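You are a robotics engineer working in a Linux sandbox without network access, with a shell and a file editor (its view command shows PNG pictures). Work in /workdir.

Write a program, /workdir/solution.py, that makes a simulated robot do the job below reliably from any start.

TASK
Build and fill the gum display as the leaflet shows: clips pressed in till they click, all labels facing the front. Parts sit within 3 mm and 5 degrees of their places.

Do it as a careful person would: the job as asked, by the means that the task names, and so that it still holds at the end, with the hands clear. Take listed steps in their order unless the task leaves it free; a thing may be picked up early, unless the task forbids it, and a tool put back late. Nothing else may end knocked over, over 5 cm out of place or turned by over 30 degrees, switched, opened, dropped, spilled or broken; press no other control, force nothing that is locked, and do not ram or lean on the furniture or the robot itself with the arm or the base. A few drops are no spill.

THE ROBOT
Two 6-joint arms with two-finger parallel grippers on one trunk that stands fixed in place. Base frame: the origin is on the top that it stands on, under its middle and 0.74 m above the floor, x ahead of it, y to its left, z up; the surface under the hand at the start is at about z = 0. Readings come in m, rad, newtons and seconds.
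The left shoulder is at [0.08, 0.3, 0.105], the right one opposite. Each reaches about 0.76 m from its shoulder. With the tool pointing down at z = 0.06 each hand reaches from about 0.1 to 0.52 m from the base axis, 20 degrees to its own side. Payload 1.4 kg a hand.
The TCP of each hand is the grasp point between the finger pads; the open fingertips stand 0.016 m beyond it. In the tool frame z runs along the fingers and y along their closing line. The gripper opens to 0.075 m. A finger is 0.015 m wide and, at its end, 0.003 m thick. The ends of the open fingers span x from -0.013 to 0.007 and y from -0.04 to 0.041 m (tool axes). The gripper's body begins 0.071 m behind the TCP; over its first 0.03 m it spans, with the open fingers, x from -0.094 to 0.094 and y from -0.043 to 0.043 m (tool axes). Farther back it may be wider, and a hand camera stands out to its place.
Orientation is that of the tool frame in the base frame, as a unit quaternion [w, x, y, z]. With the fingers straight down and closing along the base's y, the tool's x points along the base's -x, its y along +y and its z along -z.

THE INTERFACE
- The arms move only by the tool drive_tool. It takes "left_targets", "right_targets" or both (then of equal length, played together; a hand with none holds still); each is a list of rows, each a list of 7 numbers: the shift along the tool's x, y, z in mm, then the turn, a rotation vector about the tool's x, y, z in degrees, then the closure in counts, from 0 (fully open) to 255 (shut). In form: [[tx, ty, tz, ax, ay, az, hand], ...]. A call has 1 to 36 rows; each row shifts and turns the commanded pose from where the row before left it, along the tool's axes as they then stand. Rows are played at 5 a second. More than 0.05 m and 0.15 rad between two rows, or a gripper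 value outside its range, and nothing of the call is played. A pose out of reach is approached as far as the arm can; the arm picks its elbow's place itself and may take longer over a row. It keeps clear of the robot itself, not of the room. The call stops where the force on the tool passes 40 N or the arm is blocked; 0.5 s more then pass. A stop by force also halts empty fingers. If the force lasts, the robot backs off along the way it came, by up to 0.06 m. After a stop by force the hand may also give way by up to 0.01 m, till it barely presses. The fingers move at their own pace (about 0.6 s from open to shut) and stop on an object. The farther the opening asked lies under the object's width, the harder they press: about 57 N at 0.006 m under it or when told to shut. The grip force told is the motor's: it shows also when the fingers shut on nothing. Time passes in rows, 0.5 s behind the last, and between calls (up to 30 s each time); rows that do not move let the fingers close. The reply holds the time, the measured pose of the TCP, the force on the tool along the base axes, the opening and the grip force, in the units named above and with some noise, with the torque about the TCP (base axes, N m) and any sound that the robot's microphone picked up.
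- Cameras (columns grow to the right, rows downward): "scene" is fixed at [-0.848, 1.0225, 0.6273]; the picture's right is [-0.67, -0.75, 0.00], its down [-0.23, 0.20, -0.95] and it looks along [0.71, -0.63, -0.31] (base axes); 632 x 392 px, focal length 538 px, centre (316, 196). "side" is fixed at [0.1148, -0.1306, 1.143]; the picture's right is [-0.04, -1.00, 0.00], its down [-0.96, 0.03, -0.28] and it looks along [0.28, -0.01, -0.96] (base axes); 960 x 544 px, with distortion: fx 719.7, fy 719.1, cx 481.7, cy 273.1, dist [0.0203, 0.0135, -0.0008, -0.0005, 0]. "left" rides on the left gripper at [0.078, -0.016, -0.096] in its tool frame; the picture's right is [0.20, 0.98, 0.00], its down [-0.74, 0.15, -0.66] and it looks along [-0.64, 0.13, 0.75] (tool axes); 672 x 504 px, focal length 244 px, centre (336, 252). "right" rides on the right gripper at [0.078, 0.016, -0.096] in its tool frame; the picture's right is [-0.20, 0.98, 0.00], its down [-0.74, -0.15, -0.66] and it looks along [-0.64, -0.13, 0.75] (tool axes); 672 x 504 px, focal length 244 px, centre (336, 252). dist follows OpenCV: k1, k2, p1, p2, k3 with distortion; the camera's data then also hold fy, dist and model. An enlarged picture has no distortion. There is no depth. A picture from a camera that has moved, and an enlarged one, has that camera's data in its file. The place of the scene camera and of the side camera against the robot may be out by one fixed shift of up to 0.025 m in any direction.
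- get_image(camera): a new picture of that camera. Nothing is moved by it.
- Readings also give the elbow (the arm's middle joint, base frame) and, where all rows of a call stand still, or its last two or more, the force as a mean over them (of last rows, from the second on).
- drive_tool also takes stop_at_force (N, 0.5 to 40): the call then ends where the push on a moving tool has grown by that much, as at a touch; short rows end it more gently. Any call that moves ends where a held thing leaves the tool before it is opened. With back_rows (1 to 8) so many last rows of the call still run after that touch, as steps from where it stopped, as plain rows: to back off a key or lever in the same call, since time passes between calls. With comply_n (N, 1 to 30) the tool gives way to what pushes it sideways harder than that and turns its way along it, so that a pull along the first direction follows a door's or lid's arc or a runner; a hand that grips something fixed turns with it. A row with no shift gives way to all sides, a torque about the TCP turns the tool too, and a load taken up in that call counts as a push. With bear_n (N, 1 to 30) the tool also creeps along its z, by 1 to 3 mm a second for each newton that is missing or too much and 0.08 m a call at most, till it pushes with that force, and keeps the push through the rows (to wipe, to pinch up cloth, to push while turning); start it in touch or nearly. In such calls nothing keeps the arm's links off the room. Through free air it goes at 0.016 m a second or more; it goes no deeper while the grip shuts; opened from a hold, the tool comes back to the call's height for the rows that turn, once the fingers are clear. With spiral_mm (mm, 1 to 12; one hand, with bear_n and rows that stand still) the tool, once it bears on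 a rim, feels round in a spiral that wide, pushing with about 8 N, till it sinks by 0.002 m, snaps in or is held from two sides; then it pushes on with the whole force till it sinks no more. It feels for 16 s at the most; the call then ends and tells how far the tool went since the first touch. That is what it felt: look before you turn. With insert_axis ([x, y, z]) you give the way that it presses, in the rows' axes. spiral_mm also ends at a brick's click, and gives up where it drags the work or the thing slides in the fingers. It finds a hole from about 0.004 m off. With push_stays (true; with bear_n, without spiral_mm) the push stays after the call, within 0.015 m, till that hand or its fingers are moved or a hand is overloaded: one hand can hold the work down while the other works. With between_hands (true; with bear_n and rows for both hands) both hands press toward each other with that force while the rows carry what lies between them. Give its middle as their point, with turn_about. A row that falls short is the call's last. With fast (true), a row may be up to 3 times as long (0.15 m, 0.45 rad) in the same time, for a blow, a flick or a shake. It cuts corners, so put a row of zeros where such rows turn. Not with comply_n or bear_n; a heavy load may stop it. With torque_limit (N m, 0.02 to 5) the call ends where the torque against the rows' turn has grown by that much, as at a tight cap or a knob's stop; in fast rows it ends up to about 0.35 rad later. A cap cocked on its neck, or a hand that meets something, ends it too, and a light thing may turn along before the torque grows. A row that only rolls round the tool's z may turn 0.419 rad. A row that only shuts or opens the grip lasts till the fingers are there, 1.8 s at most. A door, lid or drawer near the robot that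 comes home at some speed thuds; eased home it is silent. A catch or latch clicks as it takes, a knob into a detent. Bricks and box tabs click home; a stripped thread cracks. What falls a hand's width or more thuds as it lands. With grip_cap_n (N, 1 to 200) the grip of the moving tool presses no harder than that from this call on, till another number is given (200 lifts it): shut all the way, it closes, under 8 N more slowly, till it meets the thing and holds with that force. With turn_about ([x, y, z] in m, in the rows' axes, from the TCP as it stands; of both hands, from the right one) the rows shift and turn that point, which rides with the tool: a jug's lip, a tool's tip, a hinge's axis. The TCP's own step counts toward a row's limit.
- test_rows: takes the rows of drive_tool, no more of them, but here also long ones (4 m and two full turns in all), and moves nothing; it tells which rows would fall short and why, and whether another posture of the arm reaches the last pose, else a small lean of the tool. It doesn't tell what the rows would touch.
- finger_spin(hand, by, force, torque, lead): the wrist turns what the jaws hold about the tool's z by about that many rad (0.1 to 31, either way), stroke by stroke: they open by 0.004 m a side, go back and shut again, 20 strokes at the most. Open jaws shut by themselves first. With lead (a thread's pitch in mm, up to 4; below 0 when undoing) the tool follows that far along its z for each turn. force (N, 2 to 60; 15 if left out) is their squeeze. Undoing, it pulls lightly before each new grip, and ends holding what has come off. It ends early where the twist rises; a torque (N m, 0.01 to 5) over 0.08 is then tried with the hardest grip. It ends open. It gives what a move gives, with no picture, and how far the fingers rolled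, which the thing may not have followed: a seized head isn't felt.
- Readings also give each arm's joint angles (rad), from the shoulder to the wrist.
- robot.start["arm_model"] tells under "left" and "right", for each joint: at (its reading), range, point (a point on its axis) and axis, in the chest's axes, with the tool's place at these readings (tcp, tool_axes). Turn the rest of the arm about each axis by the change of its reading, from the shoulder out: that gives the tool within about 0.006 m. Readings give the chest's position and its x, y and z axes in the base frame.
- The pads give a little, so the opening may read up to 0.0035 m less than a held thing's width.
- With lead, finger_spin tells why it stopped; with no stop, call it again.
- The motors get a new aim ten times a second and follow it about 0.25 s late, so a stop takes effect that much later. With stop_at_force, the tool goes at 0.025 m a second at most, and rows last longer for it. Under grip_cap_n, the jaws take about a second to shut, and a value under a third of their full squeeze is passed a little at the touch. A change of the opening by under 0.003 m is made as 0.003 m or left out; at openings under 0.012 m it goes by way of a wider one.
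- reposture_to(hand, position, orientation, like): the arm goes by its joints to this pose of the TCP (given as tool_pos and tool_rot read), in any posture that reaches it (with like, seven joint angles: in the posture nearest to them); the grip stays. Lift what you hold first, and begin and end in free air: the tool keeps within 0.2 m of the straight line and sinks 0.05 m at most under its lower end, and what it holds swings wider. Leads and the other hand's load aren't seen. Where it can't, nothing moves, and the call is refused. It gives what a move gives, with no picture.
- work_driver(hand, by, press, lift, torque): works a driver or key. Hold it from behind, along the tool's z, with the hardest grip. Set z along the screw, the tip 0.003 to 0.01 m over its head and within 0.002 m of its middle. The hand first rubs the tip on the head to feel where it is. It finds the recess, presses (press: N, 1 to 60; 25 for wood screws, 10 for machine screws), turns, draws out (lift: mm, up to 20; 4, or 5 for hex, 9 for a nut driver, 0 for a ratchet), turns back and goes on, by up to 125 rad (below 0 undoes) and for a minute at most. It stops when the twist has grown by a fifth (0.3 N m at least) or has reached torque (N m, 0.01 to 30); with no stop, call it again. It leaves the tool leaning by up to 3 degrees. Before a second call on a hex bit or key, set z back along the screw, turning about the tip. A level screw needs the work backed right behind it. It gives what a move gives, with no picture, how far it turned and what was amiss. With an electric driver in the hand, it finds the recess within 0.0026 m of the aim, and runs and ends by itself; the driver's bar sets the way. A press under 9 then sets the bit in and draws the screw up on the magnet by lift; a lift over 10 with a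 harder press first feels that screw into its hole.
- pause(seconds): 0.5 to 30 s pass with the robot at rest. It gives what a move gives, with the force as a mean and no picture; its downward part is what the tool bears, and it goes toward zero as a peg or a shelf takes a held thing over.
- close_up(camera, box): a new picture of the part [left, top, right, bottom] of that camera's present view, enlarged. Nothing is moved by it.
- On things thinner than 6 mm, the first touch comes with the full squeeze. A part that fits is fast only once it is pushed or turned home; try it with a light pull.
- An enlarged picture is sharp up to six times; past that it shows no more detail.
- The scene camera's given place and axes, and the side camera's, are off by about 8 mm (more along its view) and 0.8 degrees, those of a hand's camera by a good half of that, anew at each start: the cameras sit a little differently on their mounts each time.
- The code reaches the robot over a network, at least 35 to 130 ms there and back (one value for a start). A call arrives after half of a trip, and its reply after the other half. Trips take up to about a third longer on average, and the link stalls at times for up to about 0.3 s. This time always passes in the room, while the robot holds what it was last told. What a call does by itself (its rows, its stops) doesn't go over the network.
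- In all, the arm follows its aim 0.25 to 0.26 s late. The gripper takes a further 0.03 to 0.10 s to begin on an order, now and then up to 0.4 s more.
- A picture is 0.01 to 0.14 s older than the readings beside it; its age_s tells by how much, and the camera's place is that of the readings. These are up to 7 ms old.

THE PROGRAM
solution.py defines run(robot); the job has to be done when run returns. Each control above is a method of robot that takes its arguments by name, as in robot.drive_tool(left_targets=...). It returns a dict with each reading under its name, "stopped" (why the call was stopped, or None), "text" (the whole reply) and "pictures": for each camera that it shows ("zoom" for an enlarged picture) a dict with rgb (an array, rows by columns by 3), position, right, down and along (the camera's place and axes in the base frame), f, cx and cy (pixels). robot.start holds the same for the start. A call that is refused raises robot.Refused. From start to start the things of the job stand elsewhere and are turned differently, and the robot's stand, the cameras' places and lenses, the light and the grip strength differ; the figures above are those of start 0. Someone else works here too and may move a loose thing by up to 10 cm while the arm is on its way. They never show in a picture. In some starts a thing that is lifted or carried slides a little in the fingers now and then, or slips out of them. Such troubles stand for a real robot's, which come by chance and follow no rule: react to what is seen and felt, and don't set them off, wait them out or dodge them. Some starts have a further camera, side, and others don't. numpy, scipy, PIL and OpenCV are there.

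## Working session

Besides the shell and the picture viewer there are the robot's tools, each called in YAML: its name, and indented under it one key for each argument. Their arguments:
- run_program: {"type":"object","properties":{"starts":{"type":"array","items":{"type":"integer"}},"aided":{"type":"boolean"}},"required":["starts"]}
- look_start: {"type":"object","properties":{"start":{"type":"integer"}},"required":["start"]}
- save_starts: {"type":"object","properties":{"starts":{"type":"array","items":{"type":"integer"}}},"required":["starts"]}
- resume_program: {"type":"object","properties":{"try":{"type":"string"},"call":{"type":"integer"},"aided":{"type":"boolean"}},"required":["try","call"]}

Start 0 reads:
time_s: 0.0
left_tool_pos: [0.396, 0.2965, 0.1166]
left_tool_rot: [-0.01, 0.0, 1.0, -0.003]
left_contact_force: [0.3, -0.3, -0.2]
left_wrist_torque: [-0.01, -0.01, 0.0]
left_opening: 0.075
left_grip_force: 0.0
left_joint angles: [0.007, 0.44, 0.0, 1.321, 1.398, 1.566, 0.007]
left_elbow: [0.193, 0.2989, 0.3441]
right_tool_pos: [0.2184, -0.5107, 0.1213]
right_tool_rot: [-0.004, -0.001, 1.0, -0.003]
right_contact_force: [-0.5, 0.5, -0.4]
right_wrist_torque: [-0.01, 0.0, 0.0]
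right_opening: 0.075
right_grip_force: 0.0
right_joint angles: [-0.799, 0.079, 0.0, 1.761, 1.306, 1.581, -0.801]
right_elbow: [0.0881, -0.3292, 0.3679]
chest position: [-0.0, 0.0001, 0.105]
chest axes: [[1.0, 0.0, 0.0], [0.0, 1.0, 0.0], [0.0, 0.0, 1.0]]
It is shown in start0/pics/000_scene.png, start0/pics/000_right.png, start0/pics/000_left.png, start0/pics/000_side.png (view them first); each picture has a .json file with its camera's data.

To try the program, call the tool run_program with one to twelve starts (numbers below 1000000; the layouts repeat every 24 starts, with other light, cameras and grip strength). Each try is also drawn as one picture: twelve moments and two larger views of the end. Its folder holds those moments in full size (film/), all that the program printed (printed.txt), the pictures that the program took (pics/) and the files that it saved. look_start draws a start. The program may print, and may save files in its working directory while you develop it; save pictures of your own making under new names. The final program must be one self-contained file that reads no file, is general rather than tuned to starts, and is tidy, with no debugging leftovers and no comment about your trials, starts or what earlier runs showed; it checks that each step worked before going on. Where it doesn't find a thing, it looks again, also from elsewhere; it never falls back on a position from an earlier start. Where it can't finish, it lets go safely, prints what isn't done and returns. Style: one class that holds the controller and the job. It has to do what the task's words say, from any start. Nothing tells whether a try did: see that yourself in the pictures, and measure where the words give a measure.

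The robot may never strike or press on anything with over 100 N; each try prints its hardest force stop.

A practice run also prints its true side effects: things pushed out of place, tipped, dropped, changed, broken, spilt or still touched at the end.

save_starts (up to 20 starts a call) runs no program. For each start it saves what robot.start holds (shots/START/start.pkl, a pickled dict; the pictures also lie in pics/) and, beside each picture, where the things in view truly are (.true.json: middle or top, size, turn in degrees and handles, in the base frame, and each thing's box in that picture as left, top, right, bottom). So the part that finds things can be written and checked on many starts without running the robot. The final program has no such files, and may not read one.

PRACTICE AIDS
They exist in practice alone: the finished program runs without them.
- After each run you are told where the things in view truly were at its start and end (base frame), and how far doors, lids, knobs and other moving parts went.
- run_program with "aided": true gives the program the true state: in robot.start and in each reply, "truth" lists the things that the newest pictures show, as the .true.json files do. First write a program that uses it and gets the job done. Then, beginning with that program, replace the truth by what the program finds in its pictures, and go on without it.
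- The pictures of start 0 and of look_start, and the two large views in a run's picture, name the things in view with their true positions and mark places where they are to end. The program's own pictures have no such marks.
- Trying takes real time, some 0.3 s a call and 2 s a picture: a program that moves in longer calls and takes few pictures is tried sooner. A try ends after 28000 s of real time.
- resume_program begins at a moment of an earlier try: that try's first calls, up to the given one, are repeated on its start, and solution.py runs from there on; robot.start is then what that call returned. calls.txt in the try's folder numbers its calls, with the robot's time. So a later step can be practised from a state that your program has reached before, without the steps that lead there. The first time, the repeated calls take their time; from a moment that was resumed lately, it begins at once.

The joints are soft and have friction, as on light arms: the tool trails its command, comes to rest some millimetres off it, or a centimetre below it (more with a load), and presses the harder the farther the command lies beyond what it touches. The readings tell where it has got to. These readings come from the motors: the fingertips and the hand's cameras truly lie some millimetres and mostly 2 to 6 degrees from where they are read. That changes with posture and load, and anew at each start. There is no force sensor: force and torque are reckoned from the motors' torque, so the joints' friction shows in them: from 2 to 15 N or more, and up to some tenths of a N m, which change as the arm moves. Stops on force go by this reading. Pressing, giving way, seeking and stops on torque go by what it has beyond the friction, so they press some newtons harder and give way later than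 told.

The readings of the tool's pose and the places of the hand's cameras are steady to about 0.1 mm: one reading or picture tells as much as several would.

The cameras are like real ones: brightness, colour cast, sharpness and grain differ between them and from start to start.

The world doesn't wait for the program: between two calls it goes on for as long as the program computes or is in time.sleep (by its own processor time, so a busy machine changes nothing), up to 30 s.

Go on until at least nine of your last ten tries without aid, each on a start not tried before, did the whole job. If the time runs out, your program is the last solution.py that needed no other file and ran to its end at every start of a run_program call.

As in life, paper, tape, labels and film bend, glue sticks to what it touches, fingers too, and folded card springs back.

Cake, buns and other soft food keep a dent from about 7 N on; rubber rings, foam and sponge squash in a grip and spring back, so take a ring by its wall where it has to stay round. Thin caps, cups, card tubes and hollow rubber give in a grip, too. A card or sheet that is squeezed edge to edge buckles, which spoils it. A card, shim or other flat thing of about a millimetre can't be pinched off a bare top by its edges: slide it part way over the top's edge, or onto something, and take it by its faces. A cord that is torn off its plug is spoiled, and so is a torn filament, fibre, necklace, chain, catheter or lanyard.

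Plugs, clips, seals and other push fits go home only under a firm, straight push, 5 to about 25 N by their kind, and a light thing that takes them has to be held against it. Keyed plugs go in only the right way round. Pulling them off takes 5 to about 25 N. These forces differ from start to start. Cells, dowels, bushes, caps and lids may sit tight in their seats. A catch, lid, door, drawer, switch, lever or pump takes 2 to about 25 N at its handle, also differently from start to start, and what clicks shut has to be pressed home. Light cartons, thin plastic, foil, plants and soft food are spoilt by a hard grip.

```bash
cd /workdir; ls -laR . | head -50; for f in start0/pics/*.json; do echo $f; cat $f; echo; done; nproc; free -g; python3 -V
```

```text
.:
total 16
drwxr-xr-x  4 agent agent 4096 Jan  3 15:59 .
drwxr-xr-x 22 root  root  4096 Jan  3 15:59 ..
drwxr-xr-x  2 agent agent 4096 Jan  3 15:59 pics
drwxr-xr-x  3 agent agent 4096 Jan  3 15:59 start0

./pics:
total 8
drwxr-xr-x 2 agent agent 4096 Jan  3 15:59 .
drwxr-xr-x 4 agent agent 4096 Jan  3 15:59 ..

./start0:
total 12
drwxr-xr-x 3 agent agent 4096 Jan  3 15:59 .
drwxr-xr-x 4 agent agent 4096 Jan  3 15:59 ..
drwxr-xr-x 2 agent agent 4096 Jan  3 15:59 pics

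./start0/pics:
total 2064
drwxr-xr-x 2 agent agent   4096 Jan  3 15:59 .
drwxr-xr-x 3 agent agent   4096 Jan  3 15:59 ..
-rw-r--r-- 1 agent agent    196 Jan  1  1970 000_left.json
-rw-r--r-- 1 agent agent 418389 Jan  1  1970 000_left.png
-rw-r--r-- 1 agent agent    200 Jan  1  1970 000_right.json
-rw-r--r-- 1 agent agent 473836 Jan  1  1970 000_right.png
-rw-r--r-- 1 agent agent    199 Jan  1  1970 000_scene.json
-rw-r--r-- 1 agent agent 459944 Jan  1  1970 000_scene.png
-rw-r--r-- 1 agent agent    277 Jan  1  1970 000_side.json
-rw-r--r-- 1 agent agent 725296 Jan  1  1970 000_side.png
start0/pics/000_left.json
{"position": [0.3197, 0.281, 0.2143], "right": [-0.2034, 0.9791, -0.0002], "down": [0.7506, 0.156, 0.642], "along": [0.6287, 0.1305, -0.7667], "f": 244.3, "cx": 336.0, "cy": 252.0, "age_s": 0.026}
start0/pics/000_right.json
{"position": [0.1414, -0.4943, 0.218], "right": [0.2005, 0.9796, -0.0061], "down": [0.7449, -0.1484, 0.6506], "along": [0.6364, -0.1349, -0.7595], "f": 244.3, "cx": 336.0, "cy": 252.0, "age_s": 0.031}
start0/pics/000_scene.json
{"position": [-0.848, 1.0225, 0.6273], "right": [-0.6657, -0.7462, 0.0], "down": [-0.2281, 0.2035, -0.9521], "along": [0.7105, -0.6339, -0.3057], "f": 538.5, "cx": 316.0, "cy": 196.0, "age_s": 0.078}
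start0/pics/000_side.json
{"position": [0.1148, -0.1306, 1.143], "right": [-0.036, -0.9994, 0.0], "down": [-0.9588, 0.0345, -0.2821], "along": [0.2819, -0.0102, -0.9594], "f": 719.7, "cx": 481.7, "cy": 273.1, "fy": 719.1, "dist": [0.0203, 0.0135, -0.0008, -0.0005, 0], "model": "radial", "age_s": 0.083}
2
               total        used        free      shared  buff/cache   available
Mem:               3           0           3           0           0           3
Swap:              0           0           0
Python 3.13.15
```

View /workdir/start0/pics/000_scene.png

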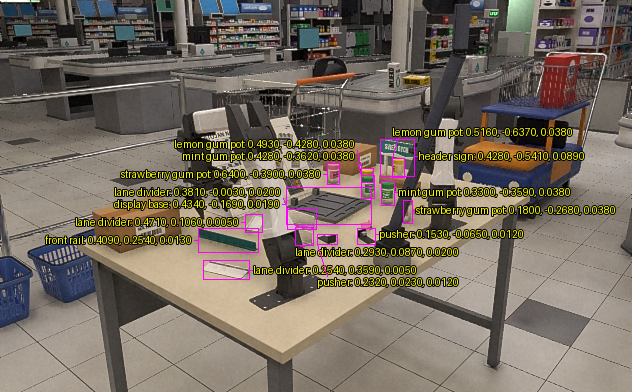

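View /workdir/start0/pics/000_side.png

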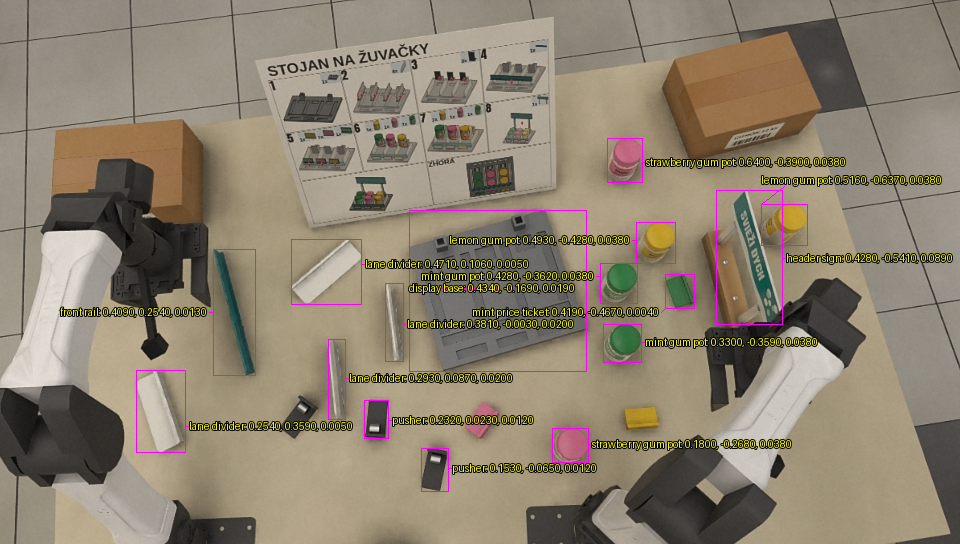

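View /workdir/start0/pics/000_left.png

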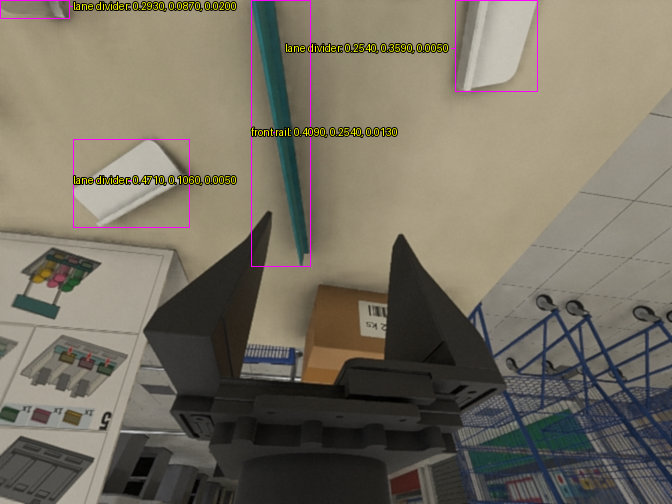

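View /workdir/start0/pics/000_right.png

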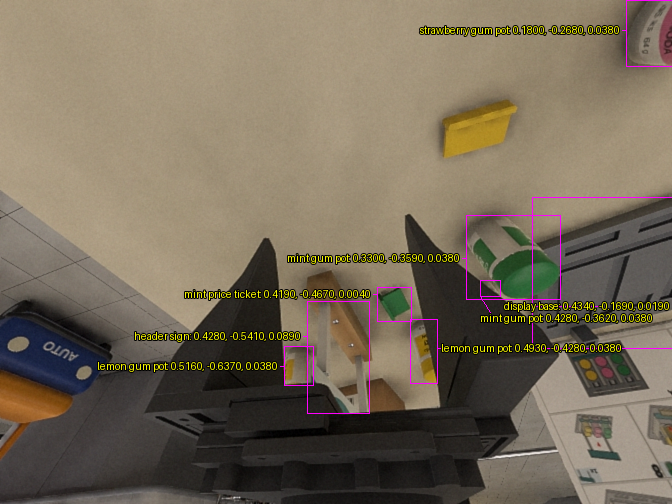

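save_starts:
  starts: [0,1,2,3,4,5,6,7,8,9,10,11,12,13,14,15,16,17,18,19]

```text
shots/0: start.pkl, pics/000_scene.true.json, pics/000_right.true.json, pics/000_left.true.json, pics/000_side.true.json
shots/1: start.pkl, pics/000_scene.true.json, pics/000_right.true.json, pics/000_left.true.json, pics/000_side.true.json
shots/2: start.pkl, pics/000_scene.true.json, pics/000_right.true.json, pics/000_left.true.json, pics/000_side.true.json
shots/3: start.pkl, pics/000_scene.true.json, pics/000_right.true.json, pics/000_left.true.json, pics/000_side.true.json
shots/4: start.pkl, pics/000_scene.true.json, pics/000_right.true.json, pics/000_left.true.json, pics/000_side.true.json
shots/5: start.pkl, pics/000_scene.true.json, pics/000_right.true.json, pics/000_left.true.json, pics/000_side.true.json
shots/6: start.pkl, pics/000_scene.true.json, pics/000_right.true.json, pics/000_left.true.json, pics/000_side.true.json
shots/7: start.pkl, pics/000_scene.true.json, pics/000_right.true.json, pics/000_left.true.json, pics/000_side.true.json
shots/8: start.pkl, pics/000_scene.true.json, pics/000_right.true.json, pics/000_left.true.json, pics/000_side.true.json
shots/9: start.pkl, pics/000_scene.true.json, pics/000_right.true.json, pics/000_left.true.json, pics/000_side.true.json
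shots/10: start.pkl, pics/000_scene.true.json, pics/000_right.true.json, pics/000_left.true.json, pics/000_side.true.json
shots/11: start.pkl, pics/000_scene.true.json, pics/000_right.true.json, pics/000_left.true.json, pics/000_side.true.json
shots/12: start.pkl, pics/000_scene.true.json, pics/000_right.true.json, pics/000_left.true.json, pics/000_side.true.json
shots/13: start.pkl, pics/000_scene.true.json, pics/000_right.true.json, pics/000_left.true.json, pics/000_side.true.json
shots/14: start.pkl, pics/000_scene.true.json, pics/000_right.true.json, pics/000_left.true.json, pics/000_side.true.json
shots/15: start.pkl, pics/000_scene.true.json, pics/000_right.true.json, pics/000_left.true.json, pics/000_side.true.json
shots/16: start.pkl, pics/000_scene.true.json, pics/000_right.true.json, pics/000_left.true.json, pics/000_side.true.json
shots/17: start.pkl, pics/000_scene.true.json, pics/000_right.true.json, pics/000_left.true.json, pics/000_side.true.json
shots/18: start.pkl, pics/000_scene.true.json, pics/000_right.true.json, pics/000_left.true.json, pics/000_side.true.json
shots/19: start.pkl, pics/000_scene.true.json, pics/000_right.true.json, pics/000_left.true.json, pics/000_side.true.json
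```

look_start:
  start: 1

```text
time_s: 0.0
left_tool_pos: [0.3958, 0.2964, 0.119]
left_tool_rot: [-0.01, 0.0, 1.0, -0.002]
left_contact_force: [0.1, 0.0, -0.4]
left_wrist_torque: [0.01, 0.0, -0.01]
left_opening: 0.075
left_grip_force: 0.1
left_joint angles: [0.007, 0.44, 0.0, 1.314, 1.407, 1.567, 0.007]
left_elbow: [0.1919, 0.2989, 0.344]
right_tool_pos: [0.3956, -0.2965, 0.1238]
right_tool_rot: [-0.011, 0.0, 1.0, 0.003]
right_contact_force: [1.2, 1.0, -0.1]
right_wrist_torque: [0.01, 0.0, -0.03]
right_opening: 0.075
right_grip_force: 0.1
right_joint angles: [0.007, 0.447, 0.0, 1.286, 1.433, 1.566, 0.007]
right_elbow: [0.194, -0.2992, 0.3432]
chest position: [-0.0001, -0.0001, 0.1051]
chest axes: [[1.0, 0.0, 0.0], [0.0, 1.0, 0.0], [0.0, 0.0, 1.0]]
pictures: runs/002_start1/pics/000_scene.png, runs/002_start1/pics/000_right.png, runs/002_start1/pics/000_left.png, runs/002_start1/pics/000_side.png
```

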